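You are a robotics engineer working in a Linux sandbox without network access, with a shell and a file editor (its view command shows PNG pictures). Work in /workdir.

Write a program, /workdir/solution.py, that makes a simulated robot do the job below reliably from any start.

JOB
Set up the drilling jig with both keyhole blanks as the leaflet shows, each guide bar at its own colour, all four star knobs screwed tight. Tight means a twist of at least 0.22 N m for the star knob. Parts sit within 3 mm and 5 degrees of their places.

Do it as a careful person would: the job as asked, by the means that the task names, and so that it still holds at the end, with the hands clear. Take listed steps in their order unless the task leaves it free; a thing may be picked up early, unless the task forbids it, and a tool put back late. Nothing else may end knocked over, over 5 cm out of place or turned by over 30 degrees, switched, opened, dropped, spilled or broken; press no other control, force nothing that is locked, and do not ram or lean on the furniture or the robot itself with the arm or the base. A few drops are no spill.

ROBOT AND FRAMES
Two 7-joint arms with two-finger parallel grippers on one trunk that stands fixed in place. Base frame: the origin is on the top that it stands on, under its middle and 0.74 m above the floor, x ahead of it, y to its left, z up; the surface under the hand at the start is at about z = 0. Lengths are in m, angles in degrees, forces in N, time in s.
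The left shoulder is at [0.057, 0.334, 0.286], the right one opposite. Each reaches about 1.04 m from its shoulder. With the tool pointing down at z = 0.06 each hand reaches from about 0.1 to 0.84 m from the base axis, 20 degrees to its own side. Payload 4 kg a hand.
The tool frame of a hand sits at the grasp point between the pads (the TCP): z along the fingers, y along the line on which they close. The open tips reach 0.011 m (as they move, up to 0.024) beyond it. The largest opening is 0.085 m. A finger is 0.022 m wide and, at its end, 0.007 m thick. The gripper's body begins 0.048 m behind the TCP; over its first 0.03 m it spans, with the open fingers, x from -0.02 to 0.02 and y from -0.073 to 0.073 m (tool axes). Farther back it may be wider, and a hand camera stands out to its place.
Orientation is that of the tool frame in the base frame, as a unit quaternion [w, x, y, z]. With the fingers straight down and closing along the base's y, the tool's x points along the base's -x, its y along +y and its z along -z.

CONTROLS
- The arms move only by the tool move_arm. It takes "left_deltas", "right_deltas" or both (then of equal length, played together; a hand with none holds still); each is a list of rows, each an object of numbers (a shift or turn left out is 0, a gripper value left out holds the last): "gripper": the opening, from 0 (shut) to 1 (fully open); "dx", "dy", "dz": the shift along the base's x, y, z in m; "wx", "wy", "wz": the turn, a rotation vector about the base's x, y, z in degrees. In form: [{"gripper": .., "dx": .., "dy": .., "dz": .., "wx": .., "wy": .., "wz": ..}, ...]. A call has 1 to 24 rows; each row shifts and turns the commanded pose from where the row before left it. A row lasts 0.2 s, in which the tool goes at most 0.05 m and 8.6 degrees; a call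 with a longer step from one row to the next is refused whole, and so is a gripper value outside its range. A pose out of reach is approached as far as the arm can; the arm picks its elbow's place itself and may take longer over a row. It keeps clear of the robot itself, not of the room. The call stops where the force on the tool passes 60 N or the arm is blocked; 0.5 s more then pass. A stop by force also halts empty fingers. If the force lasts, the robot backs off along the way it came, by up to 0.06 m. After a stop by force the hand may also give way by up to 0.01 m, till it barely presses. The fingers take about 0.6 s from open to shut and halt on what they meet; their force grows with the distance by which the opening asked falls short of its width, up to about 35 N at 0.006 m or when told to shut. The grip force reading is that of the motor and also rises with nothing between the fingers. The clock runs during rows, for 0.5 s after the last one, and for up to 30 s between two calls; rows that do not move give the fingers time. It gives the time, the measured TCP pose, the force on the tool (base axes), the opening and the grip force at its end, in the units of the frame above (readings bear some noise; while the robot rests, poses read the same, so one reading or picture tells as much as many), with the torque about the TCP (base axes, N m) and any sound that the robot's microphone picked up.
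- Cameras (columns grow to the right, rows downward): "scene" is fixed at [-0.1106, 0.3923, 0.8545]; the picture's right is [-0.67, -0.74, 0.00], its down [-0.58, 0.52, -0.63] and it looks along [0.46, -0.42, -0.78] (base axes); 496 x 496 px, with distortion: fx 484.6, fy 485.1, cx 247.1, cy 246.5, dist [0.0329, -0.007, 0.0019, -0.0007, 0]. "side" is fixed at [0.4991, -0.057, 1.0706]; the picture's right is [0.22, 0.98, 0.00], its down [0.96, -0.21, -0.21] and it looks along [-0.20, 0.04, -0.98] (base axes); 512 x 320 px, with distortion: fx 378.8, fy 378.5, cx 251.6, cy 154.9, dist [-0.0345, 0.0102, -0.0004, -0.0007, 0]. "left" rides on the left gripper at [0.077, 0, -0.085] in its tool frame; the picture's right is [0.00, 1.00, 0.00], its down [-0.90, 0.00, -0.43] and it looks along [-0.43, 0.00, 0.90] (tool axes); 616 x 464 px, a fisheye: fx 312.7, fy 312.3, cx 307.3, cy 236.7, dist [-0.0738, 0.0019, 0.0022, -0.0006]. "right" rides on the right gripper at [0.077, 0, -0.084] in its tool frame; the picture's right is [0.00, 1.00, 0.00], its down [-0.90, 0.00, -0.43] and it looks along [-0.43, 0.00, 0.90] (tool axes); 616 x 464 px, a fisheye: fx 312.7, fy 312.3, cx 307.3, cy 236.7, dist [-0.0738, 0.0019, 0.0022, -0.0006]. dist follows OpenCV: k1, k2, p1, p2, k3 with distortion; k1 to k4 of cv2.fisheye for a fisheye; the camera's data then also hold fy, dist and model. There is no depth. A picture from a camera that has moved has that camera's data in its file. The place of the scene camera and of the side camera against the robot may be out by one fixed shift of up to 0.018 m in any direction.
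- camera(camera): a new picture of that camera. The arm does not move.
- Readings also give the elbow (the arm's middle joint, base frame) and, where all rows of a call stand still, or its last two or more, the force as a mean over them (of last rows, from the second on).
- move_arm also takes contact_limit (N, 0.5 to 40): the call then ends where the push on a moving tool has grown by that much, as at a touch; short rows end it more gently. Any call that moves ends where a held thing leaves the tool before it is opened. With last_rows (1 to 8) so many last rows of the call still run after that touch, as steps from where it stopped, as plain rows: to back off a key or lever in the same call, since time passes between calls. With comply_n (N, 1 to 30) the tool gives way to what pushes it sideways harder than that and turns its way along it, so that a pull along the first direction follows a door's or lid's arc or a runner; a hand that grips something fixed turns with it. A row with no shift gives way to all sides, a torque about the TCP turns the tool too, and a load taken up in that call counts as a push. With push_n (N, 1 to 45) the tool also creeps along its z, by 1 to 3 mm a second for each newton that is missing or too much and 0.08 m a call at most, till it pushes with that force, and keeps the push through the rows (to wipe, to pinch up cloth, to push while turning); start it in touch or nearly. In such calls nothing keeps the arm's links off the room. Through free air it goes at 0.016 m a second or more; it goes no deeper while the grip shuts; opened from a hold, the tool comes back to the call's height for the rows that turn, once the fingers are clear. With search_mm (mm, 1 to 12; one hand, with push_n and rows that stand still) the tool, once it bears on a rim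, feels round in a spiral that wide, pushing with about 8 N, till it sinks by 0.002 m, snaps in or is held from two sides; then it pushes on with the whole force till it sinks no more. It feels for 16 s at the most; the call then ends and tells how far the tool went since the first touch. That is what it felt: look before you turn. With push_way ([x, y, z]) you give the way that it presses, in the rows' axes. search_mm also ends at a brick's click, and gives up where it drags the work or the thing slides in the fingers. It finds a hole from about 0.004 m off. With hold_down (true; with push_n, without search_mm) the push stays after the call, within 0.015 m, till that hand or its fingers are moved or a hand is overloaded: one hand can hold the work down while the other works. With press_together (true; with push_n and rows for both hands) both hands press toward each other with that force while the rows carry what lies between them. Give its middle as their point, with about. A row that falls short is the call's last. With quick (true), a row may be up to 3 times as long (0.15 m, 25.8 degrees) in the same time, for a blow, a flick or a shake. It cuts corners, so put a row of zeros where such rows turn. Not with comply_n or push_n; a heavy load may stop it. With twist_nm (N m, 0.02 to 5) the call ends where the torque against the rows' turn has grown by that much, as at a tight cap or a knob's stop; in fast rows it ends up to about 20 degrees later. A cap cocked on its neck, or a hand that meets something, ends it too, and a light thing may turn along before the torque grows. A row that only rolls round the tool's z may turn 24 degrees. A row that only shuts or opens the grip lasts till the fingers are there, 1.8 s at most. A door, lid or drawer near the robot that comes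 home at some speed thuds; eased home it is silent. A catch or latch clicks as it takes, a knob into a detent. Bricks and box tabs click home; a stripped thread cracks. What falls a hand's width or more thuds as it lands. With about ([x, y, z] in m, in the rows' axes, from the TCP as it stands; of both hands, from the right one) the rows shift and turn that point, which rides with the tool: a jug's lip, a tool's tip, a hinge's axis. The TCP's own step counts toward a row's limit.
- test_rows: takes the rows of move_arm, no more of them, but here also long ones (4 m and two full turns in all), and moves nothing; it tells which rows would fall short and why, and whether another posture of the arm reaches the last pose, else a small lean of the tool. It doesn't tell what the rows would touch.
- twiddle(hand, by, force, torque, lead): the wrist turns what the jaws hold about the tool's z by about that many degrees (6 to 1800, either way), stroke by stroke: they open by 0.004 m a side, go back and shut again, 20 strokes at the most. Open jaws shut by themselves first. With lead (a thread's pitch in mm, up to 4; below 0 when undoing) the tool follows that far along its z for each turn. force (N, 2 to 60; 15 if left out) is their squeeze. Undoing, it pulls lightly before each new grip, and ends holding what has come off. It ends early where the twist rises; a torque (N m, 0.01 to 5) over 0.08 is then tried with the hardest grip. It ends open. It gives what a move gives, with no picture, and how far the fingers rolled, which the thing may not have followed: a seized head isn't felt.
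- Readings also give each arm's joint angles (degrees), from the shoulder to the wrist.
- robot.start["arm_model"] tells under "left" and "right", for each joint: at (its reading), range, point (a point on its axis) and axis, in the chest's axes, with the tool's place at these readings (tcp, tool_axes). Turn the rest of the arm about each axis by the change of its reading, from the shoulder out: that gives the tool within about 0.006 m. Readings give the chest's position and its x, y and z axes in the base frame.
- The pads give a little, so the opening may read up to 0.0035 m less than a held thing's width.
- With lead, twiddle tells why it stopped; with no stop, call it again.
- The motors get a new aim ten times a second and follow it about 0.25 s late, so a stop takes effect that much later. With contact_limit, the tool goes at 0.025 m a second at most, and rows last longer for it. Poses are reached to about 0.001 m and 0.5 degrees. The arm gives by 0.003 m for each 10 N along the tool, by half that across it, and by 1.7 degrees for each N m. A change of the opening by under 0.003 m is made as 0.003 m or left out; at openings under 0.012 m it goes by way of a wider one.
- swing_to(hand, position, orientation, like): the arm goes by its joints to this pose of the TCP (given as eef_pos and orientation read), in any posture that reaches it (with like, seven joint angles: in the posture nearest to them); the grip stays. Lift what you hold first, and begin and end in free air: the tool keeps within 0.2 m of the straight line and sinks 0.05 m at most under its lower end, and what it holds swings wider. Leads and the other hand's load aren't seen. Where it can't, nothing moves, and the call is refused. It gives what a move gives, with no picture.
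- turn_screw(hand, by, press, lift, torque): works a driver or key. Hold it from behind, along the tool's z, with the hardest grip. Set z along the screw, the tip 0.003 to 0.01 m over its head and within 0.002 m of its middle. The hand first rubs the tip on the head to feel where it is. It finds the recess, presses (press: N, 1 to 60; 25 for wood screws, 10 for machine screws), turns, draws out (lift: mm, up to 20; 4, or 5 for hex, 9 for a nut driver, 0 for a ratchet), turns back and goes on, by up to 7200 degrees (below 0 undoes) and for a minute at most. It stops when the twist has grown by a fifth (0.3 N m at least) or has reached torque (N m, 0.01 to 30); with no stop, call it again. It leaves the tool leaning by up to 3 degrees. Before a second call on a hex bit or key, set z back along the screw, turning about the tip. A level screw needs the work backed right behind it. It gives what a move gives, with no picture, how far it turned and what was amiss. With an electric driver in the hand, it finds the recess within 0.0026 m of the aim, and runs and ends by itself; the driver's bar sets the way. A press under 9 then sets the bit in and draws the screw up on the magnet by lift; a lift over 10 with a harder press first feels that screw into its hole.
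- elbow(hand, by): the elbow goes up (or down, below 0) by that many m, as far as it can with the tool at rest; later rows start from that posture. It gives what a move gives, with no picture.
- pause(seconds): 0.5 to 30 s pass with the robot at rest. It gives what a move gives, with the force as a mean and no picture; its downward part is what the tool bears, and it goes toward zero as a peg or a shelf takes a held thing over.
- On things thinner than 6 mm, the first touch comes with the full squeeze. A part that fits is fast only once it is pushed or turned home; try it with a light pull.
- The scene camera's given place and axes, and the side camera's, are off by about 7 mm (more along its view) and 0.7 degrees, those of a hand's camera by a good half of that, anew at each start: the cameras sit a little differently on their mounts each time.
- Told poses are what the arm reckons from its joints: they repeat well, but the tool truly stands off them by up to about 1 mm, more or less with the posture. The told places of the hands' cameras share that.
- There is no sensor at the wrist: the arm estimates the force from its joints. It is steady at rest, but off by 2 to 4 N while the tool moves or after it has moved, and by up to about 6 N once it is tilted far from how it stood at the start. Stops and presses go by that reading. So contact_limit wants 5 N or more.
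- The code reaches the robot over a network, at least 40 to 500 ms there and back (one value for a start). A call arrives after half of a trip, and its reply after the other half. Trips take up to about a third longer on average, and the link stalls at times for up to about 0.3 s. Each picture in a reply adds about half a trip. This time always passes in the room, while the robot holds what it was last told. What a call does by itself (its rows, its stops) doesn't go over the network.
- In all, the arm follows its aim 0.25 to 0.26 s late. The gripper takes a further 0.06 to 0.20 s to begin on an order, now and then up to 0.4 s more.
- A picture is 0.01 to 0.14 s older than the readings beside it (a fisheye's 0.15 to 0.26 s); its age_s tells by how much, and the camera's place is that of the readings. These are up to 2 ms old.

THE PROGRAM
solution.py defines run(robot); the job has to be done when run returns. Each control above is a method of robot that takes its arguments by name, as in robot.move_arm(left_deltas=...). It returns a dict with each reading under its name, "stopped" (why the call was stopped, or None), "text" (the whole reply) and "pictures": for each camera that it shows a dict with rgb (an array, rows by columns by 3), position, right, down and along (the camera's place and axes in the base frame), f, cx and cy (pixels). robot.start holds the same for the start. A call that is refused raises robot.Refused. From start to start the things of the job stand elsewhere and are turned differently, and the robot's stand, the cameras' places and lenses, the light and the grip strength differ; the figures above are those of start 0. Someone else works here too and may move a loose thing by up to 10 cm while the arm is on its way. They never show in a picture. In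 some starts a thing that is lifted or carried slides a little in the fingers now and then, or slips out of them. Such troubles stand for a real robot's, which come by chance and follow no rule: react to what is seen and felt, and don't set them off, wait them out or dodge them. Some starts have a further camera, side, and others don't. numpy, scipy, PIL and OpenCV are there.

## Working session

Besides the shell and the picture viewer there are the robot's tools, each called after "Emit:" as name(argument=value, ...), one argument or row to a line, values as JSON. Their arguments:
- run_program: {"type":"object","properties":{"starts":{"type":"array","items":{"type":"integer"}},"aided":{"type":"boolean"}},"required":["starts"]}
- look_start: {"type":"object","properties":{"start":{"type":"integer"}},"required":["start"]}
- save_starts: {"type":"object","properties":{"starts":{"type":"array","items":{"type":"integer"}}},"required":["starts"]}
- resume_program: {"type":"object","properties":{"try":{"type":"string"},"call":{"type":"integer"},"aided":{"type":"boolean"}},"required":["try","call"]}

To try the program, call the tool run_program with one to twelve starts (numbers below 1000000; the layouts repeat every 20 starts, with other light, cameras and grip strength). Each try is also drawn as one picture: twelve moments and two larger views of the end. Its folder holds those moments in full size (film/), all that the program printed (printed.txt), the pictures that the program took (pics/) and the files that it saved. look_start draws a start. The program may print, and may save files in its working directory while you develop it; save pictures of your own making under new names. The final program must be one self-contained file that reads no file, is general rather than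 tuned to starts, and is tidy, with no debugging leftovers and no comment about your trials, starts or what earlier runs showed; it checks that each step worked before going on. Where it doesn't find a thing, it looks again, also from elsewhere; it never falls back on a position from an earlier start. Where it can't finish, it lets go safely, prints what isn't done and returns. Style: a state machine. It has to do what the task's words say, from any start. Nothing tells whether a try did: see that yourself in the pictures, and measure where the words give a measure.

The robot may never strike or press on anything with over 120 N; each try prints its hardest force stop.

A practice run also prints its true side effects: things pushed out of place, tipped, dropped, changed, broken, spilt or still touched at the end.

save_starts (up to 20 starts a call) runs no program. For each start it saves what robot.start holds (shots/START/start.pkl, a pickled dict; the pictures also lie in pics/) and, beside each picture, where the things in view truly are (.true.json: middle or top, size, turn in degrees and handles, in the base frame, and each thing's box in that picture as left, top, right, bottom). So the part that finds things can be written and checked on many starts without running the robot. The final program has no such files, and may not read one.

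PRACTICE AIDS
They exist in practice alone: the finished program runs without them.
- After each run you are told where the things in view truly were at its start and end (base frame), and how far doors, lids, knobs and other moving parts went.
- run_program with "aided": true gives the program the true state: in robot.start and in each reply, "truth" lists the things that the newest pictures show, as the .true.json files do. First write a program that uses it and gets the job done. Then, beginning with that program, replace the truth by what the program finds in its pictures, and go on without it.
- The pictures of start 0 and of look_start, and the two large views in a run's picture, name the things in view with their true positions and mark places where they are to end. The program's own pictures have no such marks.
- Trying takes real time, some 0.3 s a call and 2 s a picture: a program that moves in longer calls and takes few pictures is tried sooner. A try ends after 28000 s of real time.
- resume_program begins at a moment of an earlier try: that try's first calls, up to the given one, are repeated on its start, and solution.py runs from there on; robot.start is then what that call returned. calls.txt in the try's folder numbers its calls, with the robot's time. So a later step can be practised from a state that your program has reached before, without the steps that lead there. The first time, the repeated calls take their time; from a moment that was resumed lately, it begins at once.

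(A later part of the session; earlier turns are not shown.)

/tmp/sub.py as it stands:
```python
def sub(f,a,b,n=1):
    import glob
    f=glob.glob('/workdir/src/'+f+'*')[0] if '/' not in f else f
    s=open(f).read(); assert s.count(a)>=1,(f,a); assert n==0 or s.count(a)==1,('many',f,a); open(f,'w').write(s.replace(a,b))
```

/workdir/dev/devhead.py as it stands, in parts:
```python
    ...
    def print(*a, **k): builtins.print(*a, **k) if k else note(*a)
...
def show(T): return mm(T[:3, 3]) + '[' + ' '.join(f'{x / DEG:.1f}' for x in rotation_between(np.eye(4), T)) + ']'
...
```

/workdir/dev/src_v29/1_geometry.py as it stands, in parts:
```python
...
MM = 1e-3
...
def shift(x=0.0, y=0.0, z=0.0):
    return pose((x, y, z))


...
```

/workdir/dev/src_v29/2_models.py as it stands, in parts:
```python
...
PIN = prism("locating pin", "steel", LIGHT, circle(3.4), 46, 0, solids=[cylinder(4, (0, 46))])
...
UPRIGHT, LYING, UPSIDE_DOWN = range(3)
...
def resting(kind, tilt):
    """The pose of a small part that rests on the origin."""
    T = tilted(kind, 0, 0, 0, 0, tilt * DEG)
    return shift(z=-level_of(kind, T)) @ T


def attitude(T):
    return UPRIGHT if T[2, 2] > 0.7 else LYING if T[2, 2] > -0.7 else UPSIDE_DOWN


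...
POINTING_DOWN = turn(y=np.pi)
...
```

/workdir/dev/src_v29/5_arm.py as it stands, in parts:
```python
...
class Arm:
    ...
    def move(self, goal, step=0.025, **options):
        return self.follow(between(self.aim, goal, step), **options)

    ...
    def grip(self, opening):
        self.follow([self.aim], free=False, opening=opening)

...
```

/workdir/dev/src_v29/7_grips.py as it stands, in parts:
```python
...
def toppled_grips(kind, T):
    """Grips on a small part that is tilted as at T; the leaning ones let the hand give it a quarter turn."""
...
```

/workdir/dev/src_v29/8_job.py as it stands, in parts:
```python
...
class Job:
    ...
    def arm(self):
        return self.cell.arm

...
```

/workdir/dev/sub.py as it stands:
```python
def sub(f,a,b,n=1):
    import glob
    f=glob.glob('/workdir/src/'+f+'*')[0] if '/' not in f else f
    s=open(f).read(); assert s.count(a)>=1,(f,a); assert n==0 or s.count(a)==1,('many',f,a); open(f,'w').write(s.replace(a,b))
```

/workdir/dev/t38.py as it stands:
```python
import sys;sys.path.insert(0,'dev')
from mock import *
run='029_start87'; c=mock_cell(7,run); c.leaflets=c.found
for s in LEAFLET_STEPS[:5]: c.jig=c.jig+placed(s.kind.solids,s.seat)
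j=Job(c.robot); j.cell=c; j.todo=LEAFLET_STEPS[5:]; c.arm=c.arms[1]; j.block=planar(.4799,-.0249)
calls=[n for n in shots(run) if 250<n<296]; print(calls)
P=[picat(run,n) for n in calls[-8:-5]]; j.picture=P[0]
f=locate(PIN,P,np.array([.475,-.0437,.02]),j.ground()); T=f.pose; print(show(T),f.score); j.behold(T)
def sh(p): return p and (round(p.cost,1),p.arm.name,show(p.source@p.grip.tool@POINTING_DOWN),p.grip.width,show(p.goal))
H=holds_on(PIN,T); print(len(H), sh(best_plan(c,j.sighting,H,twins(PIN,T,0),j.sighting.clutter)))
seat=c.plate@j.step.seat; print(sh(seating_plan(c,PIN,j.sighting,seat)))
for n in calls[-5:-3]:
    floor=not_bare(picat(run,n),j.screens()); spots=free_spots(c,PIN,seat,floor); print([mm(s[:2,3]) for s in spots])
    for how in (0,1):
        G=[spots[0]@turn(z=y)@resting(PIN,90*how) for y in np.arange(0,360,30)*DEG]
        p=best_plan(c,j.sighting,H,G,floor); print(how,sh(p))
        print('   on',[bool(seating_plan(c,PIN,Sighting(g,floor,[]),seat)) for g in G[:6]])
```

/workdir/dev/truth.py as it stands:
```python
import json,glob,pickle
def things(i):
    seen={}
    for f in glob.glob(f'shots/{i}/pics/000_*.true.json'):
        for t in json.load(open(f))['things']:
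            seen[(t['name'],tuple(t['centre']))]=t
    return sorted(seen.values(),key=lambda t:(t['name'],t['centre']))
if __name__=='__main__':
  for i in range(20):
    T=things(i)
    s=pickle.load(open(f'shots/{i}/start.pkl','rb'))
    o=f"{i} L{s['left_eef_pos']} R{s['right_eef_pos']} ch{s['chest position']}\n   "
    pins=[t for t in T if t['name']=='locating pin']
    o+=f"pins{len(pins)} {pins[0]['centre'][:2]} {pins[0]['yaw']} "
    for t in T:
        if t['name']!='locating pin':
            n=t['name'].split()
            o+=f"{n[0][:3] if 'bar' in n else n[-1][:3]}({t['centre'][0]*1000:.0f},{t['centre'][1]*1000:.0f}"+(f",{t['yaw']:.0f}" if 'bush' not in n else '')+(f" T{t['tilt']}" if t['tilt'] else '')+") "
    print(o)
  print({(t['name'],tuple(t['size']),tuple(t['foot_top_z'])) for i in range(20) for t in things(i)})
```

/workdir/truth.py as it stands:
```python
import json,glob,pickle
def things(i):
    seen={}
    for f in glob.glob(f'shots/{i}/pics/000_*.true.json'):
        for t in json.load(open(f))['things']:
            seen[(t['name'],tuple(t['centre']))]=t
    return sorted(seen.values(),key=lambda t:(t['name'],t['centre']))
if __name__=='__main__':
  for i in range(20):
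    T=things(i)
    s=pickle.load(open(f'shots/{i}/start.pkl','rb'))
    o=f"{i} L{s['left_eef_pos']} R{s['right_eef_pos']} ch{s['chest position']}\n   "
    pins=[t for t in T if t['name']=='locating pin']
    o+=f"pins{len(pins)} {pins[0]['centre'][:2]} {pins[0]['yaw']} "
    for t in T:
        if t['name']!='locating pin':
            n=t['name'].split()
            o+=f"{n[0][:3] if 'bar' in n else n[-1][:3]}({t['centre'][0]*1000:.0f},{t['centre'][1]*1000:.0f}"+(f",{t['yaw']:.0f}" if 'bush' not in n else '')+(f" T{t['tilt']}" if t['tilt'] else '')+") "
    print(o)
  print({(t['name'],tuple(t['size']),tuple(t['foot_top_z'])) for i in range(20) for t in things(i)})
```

View /tmp/a.png

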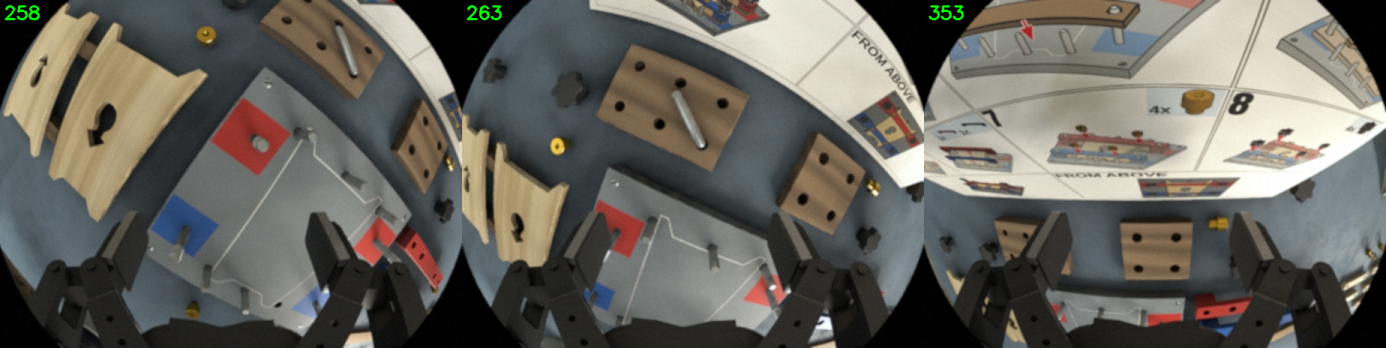

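```bash
cd /workdir; python3 - <<'E'
import sys;sys.path.insert(0,'dev')
from lib import *
R=resting(PIN,90)
for g in toppled_grips(PIN,R): print(show(R@g.tool@POINTING_DOWN),round(g.cost,1),round(g.width*1e3,1))
E
grep -n -A22 "def toppled_grips" dev/src_v19/7*; grep -l "tilt 90" runs/*/notes.txt | xargs grep -B2 -A8 "studied.* 3\.[0-9]\] tilt 90" | grep -E "plan|at seat|felt|down" | cut -c1-170 | head -20
```

```text
[21.2 0.0 25.5][0.0 -0.0 0.0] 1.0 7.9
[19.2 0.0 25.5][0.0 -0.0 0.0] 0.8 7.9
[17.2 0.0 25.5][0.0 -0.0 0.0] 0.6 7.9
[15.2 0.0 25.5][0.0 -0.0 0.0] 0.4 7.9
[13.2 0.0 25.5][0.0 -0.0 0.0] 0.2 7.9
[11.3 0.0 25.5][0.0 -0.0 0.0] 0.0 7.9
[9.3 0.0 25.5][0.0 -0.0 0.0] 0.2 7.9
[7.2 0.0 25.5][0.0 -0.0 0.0] 0.4 7.9
[5.2 0.0 25.5][0.0 -0.0 0.0] 0.6 7.9
[3.2 0.0 25.5][0.0 -0.0 0.0] 0.8 7.9
[1.3 0.0 25.5][0.0 -0.0 0.0] 1.0 7.9
[1.3 0.0 25.5][0.0 -0.0 180.0] 1.0 7.9
[3.3 0.0 25.5][0.0 -0.0 180.0] 0.8 7.9
[5.3 0.0 25.5][0.0 -0.0 180.0] 0.6 7.9
[7.3 0.0 25.5][0.0 -0.0 180.0] 0.4 7.9
[9.3 0.0 25.5][0.0 -0.0 180.0] 0.2 7.9
[11.3 -0.0 25.5][0.0 -0.0 180.0] 0.0 7.9
[13.3 -0.0 25.5][0.0 -0.0 180.0] 0.2 7.9
[15.3 -0.0 25.5][0.0 -0.0 180.0] 0.4 7.9
[17.3 -0.0 25.5][0.0 -0.0 180.0] 0.6 7.9
[19.3 -0.0 25.5][0.0 -0.0 180.0] 0.8 7.9
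[21.3 -0.0 25.5][0.0 -0.0 180.0] 1.0 7.9
[0.0 -0.0 22.7][0.0 -0.0 90.0] 3.0 46.0
[0.0 3.3 24.8][11.8 -11.8 89.4] 4.5 46.0
[0.0 -3.3 24.8][-11.8 11.8 89.4] 4.5 46.0
[0.0 0.7 25.4][23.5 -23.5 87.8] 6.0 46.0
[0.0 -0.7 25.4][-23.5 23.5 87.8] 6.0 46.0
[0.0 0.0 22.7][-0.0 -0.0 -90.0] 3.0 46.0
[0.0 -3.3 24.8][-11.8 -11.8 -89.4] 4.5 46.0
[0.0 3.3 24.8][11.8 11.8 -89.4] 4.5 46.0
[0.0 -0.7 25.4][-23.5 -23.5 -87.8] 6.0 46.0
[0.0 0.7 25.4][23.5 23.5 -87.8] 6.0 46.0
41:def toppled_grips(kind, how):
42-    """Grips on a small part that isn't upright; the leaning ones let the hand give it a quarter turn."""
43-    rest, width = RESTS[kind][how], SMALL_GRIPS[kind][0] * MM
44-    if kind is KNOB and how == LYING:       # on its side it stands on two lobes and is gripped on two others
45-        width = 32.6 * MM
46-    axis = apply(rest, np.outer(kind.height - np.arange(0, HEADS[kind][1], 0.5) * MM, UP))
47-    place, grips = axis.mean(axis=0), []
48-    for yaw, pitch, slide in itertools.product((0, 180), (0, 16, -16, 23, -23, 30, -30, 35, -45, -55), range(-10, 11, 2)):
49-        T = pinch(place, yaw * DEG, pitch * DEG, width, min(place[2] - 1.4 * MM, 9 * MM), slide * MM)
50-        across, _, along = apply(inverse(T), axis).T
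51-        covered = 0.5 * MM * (np.minimum(tip_reach(width) - along, HALF_FINGER - np.abs(across)) > MM).sum()
52-        if covered >= 4.5 * MM:
53-            grips.append(Grip(inverse(rest) @ T, width, 4 * MM, abs(pitch) / 20 + abs(slide) / 10 + penalty(covered, 0.012, 0)))
54-    return grips
55-
56-
57-def twins(kind, T, period):
58-    """The poses in which the part looks as it does at T, when it may be turned by `period` about its axis."""
59-    ends = [T, T @ RESTS[PIN][UPSIDE_DOWN]] if kind is PIN else [T]
60-    return [end @ turn(z=yaw) for end in ends for yaw in np.arange(0, 2 * np.pi - 1e-6, period or 15 * DEG)]
61-
62-
63-def holds_on(kind, T):
```

```bash
cd /workdir; python3 - <<'E'
import sys; sys.path.insert(0,'dev')
from sub import sub
sub('7','''    place, grips = axis.mean(axis=0), []
''','''    place, grips, margin = axis.mean(axis=0), [], MM - PIN_DIP * (kind is PIN)
''')
sub('7','HALF_FINGER - np.abs(across)) > MM).sum()','HALF_FINGER - np.abs(across)) > margin).sum()')
sub('7','''FIRST_TURN = 150''','''PIN_DIP = 1.7 * MM          # round a lying pin the fingers go this much deeper, right down on to what it lies on
FIRST_TURN = 150''')
sub('8','''        if arm.move(T @ grip.tool, 5 * MM, contact_limit=7) and (arm.T - T @ grip.tool)[2, 3] > 2 * MM:
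''','''        dip = shift(z=-PIN_DIP * (kind is PIN and attitude(T) == LYING))
        if arm.move(dip @ T @ grip.tool, 5 * MM, contact_limit=7) and (arm.T - T @ grip.tool)[2, 3] > 2 * MM:
''')
E
timeout 560 python3 -u dev/t38.py; grep -h "^   locating pin \[" runs/02*/notes.txt | wc -l; grep -c "^   locating pin \[" runs/*/notes.txt | grep -v ":0"; cat dev/drops.py | head -60
```

```text
[254, 258, 263, 268, 273, 278, 282, 286, 291, 295]
[489.0 -25.2 24.5][95.9 47.2 -95.9] 0.9641854089462621
440 (np.float64(5.6), 'right', '[468.1 -52.3 46.3][-0.0 -0.0 -127.6]', np.float64(0.0079), '[489.0 -25.2 24.5][95.9 47.2 -95.9]')
(np.float64(7.7), 'right', '[461.3 -61.3 47.0][49.6 24.4 -119.7]', np.float64(0.0079), '[243.9 -154.9 5.0][-0.0 -0.0 -149.8]')
['[486.8 142.2]', '[536.8 192.2]', '[436.8 142.2]', '[486.8 92.2]', '[586.8 192.2]']
0 (np.float64(6.4), 'left', '[465.3 -56.0 48.7][10.5 -21.4 51.7]', np.float64(0.0079), '[486.8 142.2 0.0][-0.0 -0.0 -120.0]')
   on [True, True, True, True, True, True]
1 (np.float64(3.4), 'right', '[468.1 -52.3 46.3][-0.0 -0.0 -127.6]', np.float64(0.0079), '[498.3 162.2 3.7][90.7 52.4 -90.7]')
   on [True, True, True, True, True, True]
['[263.5 -256.5]', '[463.5 -381.5]', '[488.5 -431.5]', '[513.5 -356.5]', '[438.5 -456.5]']
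0 (np.float64(8.8), 'left', '[459.5 -63.6 48.6][13.7 -27.9 51.2]', np.float64(0.0079), '[263.5 -256.5 0.0][0.0 0.0 -30.0]')
   on [True, True, True, True, True, True]
1 (np.float64(4.5), 'right', '[483.8 -32.0 48.4][-17.8 -8.8 -126.6]', np.float64(0.0079), '[243.5 -245.0 3.7][23.5 87.8 -23.5]')
   on [True, False, False, True, False, False]
47
runs/029_start87/notes.txt:47
import sys;sys.path.insert(0,'dev')
from lib import *
KINDS={k.name:k for k in (PIN,BUSH,KNOB,STRIP,BLANK,*BARS.values())}
def samples():
    out=[]
    for d in sorted(glob.glob('runs/020_*')):
        run=d[5:]; S=pickle.load(open(d+'/shots.pkl','rb'))
        fs=sorted((f for f in glob.glob(d+'/pics/*_*t.png') if '/000_' not in f),key=lambda f:int(os.path.basename(f).split('_')[0]))
        for k in range(0,len(S),3):
            name,where,place,_,_=S[k+1]; tr={}
            for s in S[k:k+3]:
                for t in s[4]:
                    if t['name']==name: tr[tuple(t['centre'])]=t
            t=min(tr.values(),key=lambda t:np.linalg.norm(np.array(t['centre'][:2])-place[:2])) if tr else None
            out.append(dict(run=run,kind=KINDS[name],where=where,place=place,truth=t,files=[os.path.basename(fs[s[3]])[:-4] for s in S[k:k+3]],all=S[k+1][4]))
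    return out
if __name__=='__main__':
    A=samples()
    for kn in ('locating pin','drill bush','star knob','bar','blank','strip'):
        print(kn,' '.join(f"{i}:{s['where'][0]}"+(f"{np.linalg.norm(np.array(s['truth']['centre'][:2])-s['place'][:2])*1e3:.0f}/z{s['truth']['centre'][2]*1e3:.0f}/t{s['truth']['tilt']:.0f}" if s['truth'] else '?') for i,s in enumerate(A) if kn in s['kind'].name))
    for kn,f in (('pin','/tmp/a.png'),('bush','/tmp/b.png'),('knob','/tmp/c.png')):
        ims=[]
        for i,s in enumerate(A):
            if kn in s['kind'].name:
                p=pic(s['run'],s['files'][1]); P=np.array(s['truth']['centre']) if s['truth'] and np.linalg.norm(np.array(s['truth']['centre'][:2])-s['place'][:2])<0.01 else s['place']
                im=crop(p,P,55,2,gain=1.3); cv2.putText(im,str(i),(3,14),0,0.5,(0,255,0)); ims.append(im)
        cv2.imwrite(f,tile(ims,6)[...,::-1])
```

```bash
cd /workdir; ls; wc -l src/*; cat build.py
```

```text
build.py
dev
exp.py
pics
runs
shots
solution.py
src
start0
truth.py
  158 src/1_geometry.py
  180 src/2_models.py
  248 src/3_picture.py
  223 src/4_finding.py
  189 src/5_arm.py
  269 src/6_cell.py
  195 src/7_grips.py
  520 src/8_job.py
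 1982 total
import sys,glob,re,pickle
src=''.join(open(f).read() for f in sorted(glob.glob('src/*.py')))
if sys.argv[1:]==['final']:
    out=''.join(l for l in src.splitlines(True) if not l.rstrip().endswith('# DEV'))
else:
    res=open(sys.argv[1],'rb').read() if sys.argv[1:] else None
    if sys.argv[2:]:
        d=pickle.loads(res); d['n']=int(sys.argv[2]); d['arm']=sys.argv[3]
        for a in d['arms'].values(): a['parked']=False
        res=pickle.dumps(d)
    if res: print('resume at call',pickle.loads(res)['n'])
    out=src+open('dev/devhead.py').read()+f'RESUME = {res!r}\n'+open('dev/devtail.py').read()
compile(out,'solution.py','exec'); open('solution.py','w').write(out)
```

```bash
cd /workdir; cat src/1*; cat src/2*
```

```text
"""Set up the drilling jig as its leaflet shows.

A state machine takes the leaflet's steps in order: locating pins, backing
strips, keyhole blanks, guide bars, drill bushes, star knobs.  Every part is
found with a hand camera, measured again just before it is gripped, lined up
with the jig in a picture that shows both, seated by feel and then checked.

Lengths are in m and angles in radians; shapes are written in mm.  A pose is a
4 x 4 matrix.  A part's own frame lies in the middle of its underside, z up.
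"""
import itertools
from collections import namedtuple
from dataclasses import dataclass
from enum import Enum, auto
from functools import lru_cache, partial

import cv2
import numpy as np
from scipy import ndimage, optimize, stats
from scipy.spatial.transform import Rotation

MM = 1e-3
DEG = np.pi / 180
UP = np.array([0.0, 0.0, 1.0])


# ---------------------------------------------------------------- geometry

def pose(position=(0, 0, 0), rotation=np.eye(3)):
    T = np.eye(4)
    T[:3, :3], T[:3, 3] = rotation, position
    return T


def shift(x=0.0, y=0.0, z=0.0):
    return pose((x, y, z))


def turn(x=0.0, y=0.0, z=0.0):
    return pose(rotation=cv2.Rodrigues(np.array([x, y, z], float))[0])


def planar(x, y, yaw=0.0, z=0.0):
    return shift(x, y, z) @ turn(z=yaw)


def inverse(T):
    return pose(-T[:3, :3].T @ T[:3, 3], T[:3, :3].T)


def apply(T, points):
    return np.asarray(points) @ T[:3, :3].T + T[:3, 3]


def nudged(T, step):
    """The pose after a small shift and turn in its own frame."""
    return T @ shift(*step[:3]) @ turn(*step[3:])


def rotation_between(A, B):
    """The rotation vector, in base axes, that takes pose A to pose B."""
    return Rotation.from_matrix(B[:3, :3] @ A[:3, :3].T).as_rotvec()


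def heading(T):
    """The turn of a pose about the vertical, read from its y axis."""
    return np.arctan2(-T[0, 1], T[1, 1])


def wrap(angle, period=2 * np.pi):
    return (angle + period / 2) % period - period / 2


def apart(A, B):
    """The level distance between two poses."""
    return np.hypot(*(A[:2, 3] - B[:2, 3]))


def unit(v):
    return v / (np.linalg.norm(v, axis=-1, keepdims=True) + 1e-12)


class Box:
    """A box, or with `disc` an upright cylinder, for clearance and sight tests."""

    def __init__(self, T, half, disc=False):
        self.T, self.half, self.disc = T, np.asarray(half, float), disc

    @classmethod
    def span(cls, x, y, z, disc=False):
        low, high = np.sort(np.array([x, y, z], float) * MM).T
        return cls(pose((low + high) / 2), (high - low) / 2, disc)

    def at(self, T):
        return Box(T @ self.T, self.half, self.disc)

    def grown(self, by):
        return Box(self.T, self.half + by, self.disc)

    def local(self, points):
        return (points - self.T[:3, 3]) @ self.T[:3, :3]

    def distance(self, points):
        q = np.abs(self.local(points))
        if self.disc:
            q = np.stack([np.hypot(q[:, 0], q[:, 1]), q[:, 2]], axis=1) - self.half[1:]
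        else:
            q = q - self.half
        return np.linalg.norm(np.maximum(q, 0), axis=1) + np.minimum(q.max(axis=1), 0)

    def hides(self, eye, points, margin=1 * MM):
        """Which of the points this box covers as seen from `eye`."""
        start = self.local(eye)
        way = self.local(points) - start + 1e-12
        a, b = (-self.half - margin - start) / way, (self.half + margin - start) / way
        enter, leave = np.minimum(a, b).max(axis=-1), np.maximum(a, b).min(axis=-1)
        return (enter < leave) & (enter < 1) & (leave > 0)

    def rims(self):
        """Points round both ends of a cylinder."""
        angle = np.arange(48) * np.pi / 12
        return apply(self.T, np.c_[np.cos(angle), np.sin(angle), np.repeat([-1, 1], 24)] * self.half)

    def skin(self, pitch):
        """Points all over the surface, about `pitch` apart."""
        x, y, z = (np.linspace(-1, 1, int(np.ceil(2 * h / pitch)) + 1) for h in self.half)
        grid = np.array(list(itertools.product(x, y, z)))
        grid = grid[np.abs(grid).max(axis=1) == 1]
        if self.disc:
            grid[:, :2] = unit(grid[:, :2]) * np.abs(grid[:, :2]).max(axis=1, keepdims=True)
        return apply(self.T, grid * self.half)


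def cylinder(radius, z, x=0.0, y=0.0):
    return Box.span((x - radius, x + radius), (y - radius, y + radius), z, disc=True)


def rod(a, b, radius):
    along = unit(b - a)
    across = unit(np.cross(along, UP + 1e-3))
    axes = np.c_[across, np.cross(along, across), along]
    return Box(pose((a + b) / 2, axes), (radius, radius, np.linalg.norm(b - a) / 2 + radius), disc=True)


def placed(boxes, T):
    return [box.at(T) for box in boxes]


def distances(points, boxes, most):
    """The least distance from the points to each box that may lie within `most` of them."""
    middle = (points.min(axis=0) + points.max(axis=0))[None] / 2
    radius = np.linalg.norm(points - middle, axis=1).max()
    return [box.distance(points).min() for box in boxes if box.distance(middle)[0] < radius + most]


def clearance(points, boxes, most=0.03):
    return min([most] + distances(points, boxes, most))


# ---------------------------------------------------------------- what things look like

# Directions in RGB along which the inside of an outline exceeds its outside.
RED, BLUE, WOOD = np.array([0.8, -0.45, -0.4]), np.array([-0.75, -0.3, 0.55]), np.array([0.85, 0.4, -0.3])
GOLD, LIGHT = np.array([0.7, 0.3, -0.65]), np.array([0.65, 0.6, 0.45])

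# Points along edges, with outward normals, colour steps, and whether a side face can lie beyond.
Edges = namedtuple("Edges", "points normals tones walled")


def joined(*edges):
    return Edges(*(np.concatenate(column) for column in zip(*edges)))


def circle(radius, x=0.0, y=0.0, corners=24):
    angle = np.arange(corners) * 2 * np.pi / corners
    return np.c_[x + radius * np.cos(angle), y + radius * np.sin(angle)]


def rectangle(half_x, half_y, x=0.0, y=0.0):
    return np.array([[-1, -1], [1, -1], [1, 1], [-1, 1]]) * [half_x, half_y] + np.array([x, y], float)


def widened(outline, by):
    return cv2.convexHull((outline[:, None] + circle(by, corners=8)).reshape(-1, 2).astype(np.float32))[:, 0]


def mirrored(half):
    """The outline whose left half, from +x round to -x, is given."""
    return np.array(half + [(x, -y) for x, y in reversed(half)], float)


def outline_edges(outline, z, tone, walled=False, pitch=4.0):
    """Edges along an anticlockwise outline at height z."""
    points, normals = [], []
    for a, b in zip(outline, np.roll(outline, -1, axis=0)):
        count = max(1, int(np.linalg.norm(b - a) / pitch))
        points += [np.r_[a + (b - a) * (i + 0.5) / count, z] * MM for i in range(count)]
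        normals += [np.cross(np.r_[unit(b - a), 0], UP)] * count
    return Edges(np.array(points), np.array(normals), np.tile(tone, (len(points), 1)),
                 np.full(len(points), walled))


def hole_edges(centres, radius, z, tone=LIGHT):
    return joined(*(outline_edges(circle(radius, x, y), z, -tone) for x, y in centres))


@dataclass(eq=False)
class Kind:
    name: str
    colour: str             # the colour class that marks it
    outline: np.ndarray     # of its top face, mm
    height: float
    period: float           # the turn that maps it on itself, 0 if it is round
    edges: Edges
    solids: list


def prism(name, colour, tone, outline, height, period, *marks, solids=None):
    low, high = outline.min(axis=0), outline.max(axis=0)
    solids = solids or [Box.span((low[0], high[0]), (low[1], high[1]), (0, height))]
    edges = joined(outline_edges(outline, height, tone, walled=True), *marks)
    return Kind(name, colour, outline, height * MM, period, edges, solids)


# The jig's plate: x points to its red end.
PLATE_TOP = 18.0
ROW = {"red": 47.0, "blue": -47.0}
STUD_Y, STUD_TOP = 82.0, 68.0
STUDS = [(x, side * STUD_Y) for x in ROW.values() for side in (1, -1)]
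PIN_HOLES = [(71.8, 56.85), (71.8, 0.0), (71.8, -56.85), (-70.0, 44.6), (-71.9, 0.0), (-70.0, -44.6)]
BUSH_Y = {"red": 45.2, "blue": 37.0}
PATCHES = [(colour, rectangle(21, 22.85, x, side * 85.1)) for colour, x in ROW.items() for side in (1, -1)]
PLATE = prism("plate", "grey", LIGHT, rectangle(97.8, 109.9, x=1.0), PLATE_TOP, 2 * np.pi,
              hole_edges(PIN_HOLES, 4.05, PLATE_TOP),
              *(outline_edges(patch, PLATE_TOP, RED if colour == "red" else BLUE) for colour, patch in PATCHES))
STUD_SOLIDS = [cylinder(4, (PLATE_TOP, STUD_TOP), x, y) for x, y in STUDS]

# Round the work, in the plate's frame: the wall behind the leaflet, and the table's far ends, where anything may stand.
WALL = Box.span((450, 1000), (-1500, 1500), (0, 1500))
FAR_ENDS = [Box.span((-600, 450), (side * 660, side * 1500), (0, 150)) for side in (1, -1)]
WORK_AREA = Box.span((-420, 380), (-580, 580), (-100, 100))
LEAFLET_WIDTH, LEAFLET_LEAN = 425.0, turn(y=-61 * DEG)


def leaflet(foot, ends):
    """The room that a leaflet takes whose foot runs along the y axis of a pose, between these ends."""
    return Box.span((0, 335), ends, (-150, 0)).at(foot @ LEAFLET_LEAN)


ANY_LEAFLET = leaflet(shift(0.21), (-1000, 1000))

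RACK_TOP = 18.0     # the blanks lie on a rack

# The block in which the pins stand.
PIN_SEATS = [(x, y) for x in (-18.0, 18.0) for y in (-36.0, 0.0, 36.0)]
PIN_BLOCK = prism("pin block", "wood", WOOD, rectangle(34, 52), 18.7, np.pi)
PIN_FOOT = 5.0      # how far above the table a pin stands, in the block and in the plate

STUD_HOLES = [(0, STUD_Y), (0, -STUD_Y)]
PIN = prism("locating pin", "steel", LIGHT, circle(3.4), 46, 0, solids=[cylinder(4, (0, 46))])
STRIP = prism("backing strip", "wood", WOOD, rectangle(15, 95.1), 10, np.pi, hole_edges(STUD_HOLES, 4.5, 10))
KEYHOLE = mirrored([(19.4, 2), (17.7, 6.1), (14.1, 9.7), (10, 11.3), (6, 11.3), (2, 9.9), (-4.5, 6.05),
                    (-9.5, 6.05), (-9.8, 12), (-22.5, 0.2)])
BLANK = prism("keyhole blank", "wood", WOOD,
              mirrored([(66.2, 36.1), (80, 46), (80, 52.95), (-80, 39), (-80, 28), (-68, 18)]), 10, 2 * np.pi,
              outline_edges(KEYHOLE, 10, -WOOD, pitch=2.5))
BARS = {colour: prism(colour + " guide bar", colour, tone, rectangle(12.1, 95), 29, np.pi,
                      hole_edges(STUD_HOLES, 4.5, 29, unit(tone + LIGHT)),
                      hole_edges([(0, BUSH_Y[colour]), (0, -BUSH_Y[colour])], 5.2, 29, unit(tone + 0.3 * LIGHT)))
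        for colour, tone in (("red", RED), ("blue", BLUE))}
BUSH = prism("drill bush", "gold", GOLD, circle(7.7), 21, 0, solids=[cylinder(4.5, (0, 9.5)), cylinder(7.6, (9.5, 21))])
STAR = circle(1, corners=48) * (14.3 + 2.0 * np.cos(np.arange(48) * np.pi / 4))[:, None]
KNOB = prism("star knob", "dark", -LIGHT, STAR, 28, np.pi / 3, solids=[cylinder(9, (0, 16)), cylinder(16.3, (16, 28))])

# The small parts: the rims of the cylinders that make up their silhouettes, and the tilts at which they come to rest.
LOBES = [cylinder(13.3, (16, 28))] + [cylinder(4.3, (16, 28), x, y) for x, y in circle(12, corners=6)]
RIMS = {kind: np.array([box.rims() for box in boxes])
        for kind, boxes in ((PIN, [cylinder(3.7, (0, 46))]), (BUSH, BUSH.solids), (KNOB, KNOB.solids[:1] + LOBES))}
LEANING = 65
TILTS = {PIN: (0, 90, LEANING), BUSH: (0, 90, 180), KNOB: (0, 70, 180, 90)}
UPRIGHT, LYING, UPSIDE_DOWN = range(3)
# The patch of colour by which each is first spotted: its outline, height and period.
SMALL_MARKS = {PIN: (rectangle(21, 2.2), 0.012, np.pi), BUSH: (BUSH.outline, 0.018, 0), KNOB: (circle(14), 0.024, 0)}
LEAST_PATCH = {PIN: 0.55, BUSH: 0.4, KNOB: 0.3}
LEAST_FIT = {PIN: 0.7, BUSH: 0.76, KNOB: 0.46}
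WOOD_TOPS = 10 * MM, 19 * MM        # of strips, racks and blocks, on which a small part may have landed
HIGHEST_REST = 58 * MM              # above the guide bars nothing stays lying


def tilted(kind, x, y, z, yaw, tilt):
    """The pose of a small part with its middle at x, y, z; a knob on its side has two lobes down."""
    return planar(x, y, yaw, z) @ turn(y=tilt) @ turn(z=kind.period / 2) @ shift(z=-kind.height / 2)


def middle_of(kind, T):
    return apply(T, kind.height / 2 * UP)


def level_of(kind, T):
    return apply(T, RIMS[kind])[..., 2].min()


def resting(kind, tilt):
    """The pose of a small part that rests on the origin."""
    T = tilted(kind, 0, 0, 0, 0, tilt * DEG)
    return shift(z=-level_of(kind, T)) @ T


def attitude(T):
    return UPRIGHT if T[2, 2] > 0.7 else LYING if T[2, 2] > -0.7 else UPSIDE_DOWN


# ---------------------------------------------------------------- the robot's own shape

FULL_OPENING = 0.085
POINTING_DOWN = turn(y=np.pi)
CAMERA_AT = np.array([0.077, 0.0, -0.085])
TRUNK = [cylinder(50, (0, 100)), Box.span((-124, 70), (-37, 37), (97, 125)),
         cylinder(20, (0, 900)).at(shift(-0.012, 0, 0.115) @ turn(y=-13.4 * DEG))]


def tip_reach(opening):
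    """How far the fingertips stand beyond the TCP."""
    return np.sqrt(0.05715 ** 2 - (opening / 2 - 0.0052) ** 2) - 0.0330


def finger_boxes(opening):
    face, tip = opening / 2 / MM, tip_reach(opening) / MM
    links = [(11, (0, 7), (tip - 38, tip)), (11, (7, 14), (tip - 40, tip - 6.5)),
             (15, (-1, 32), (tip - 56, tip - 38)), (20, (-4, min(40, 73 - face)), (-48, tip - 54))]
    return [Box.span((-x, x), side * (face + np.array(y)), z) for x, y, z in links for side in (1, -1)]


PALM = Box.span((-20, 20), (-73, 73), (-100, -48))
HAND_BODY = [PALM, cylinder(40, (-150, -100)), cylinder(47, (-310, -150)),
             Box.span((-58, -30), (-21, 21), (-126, -86)), Box.span((40, 97), (-18, 18), (-128, -80)),
             Box.span((30, 92), (-47, 47), (-185, -133))]
```

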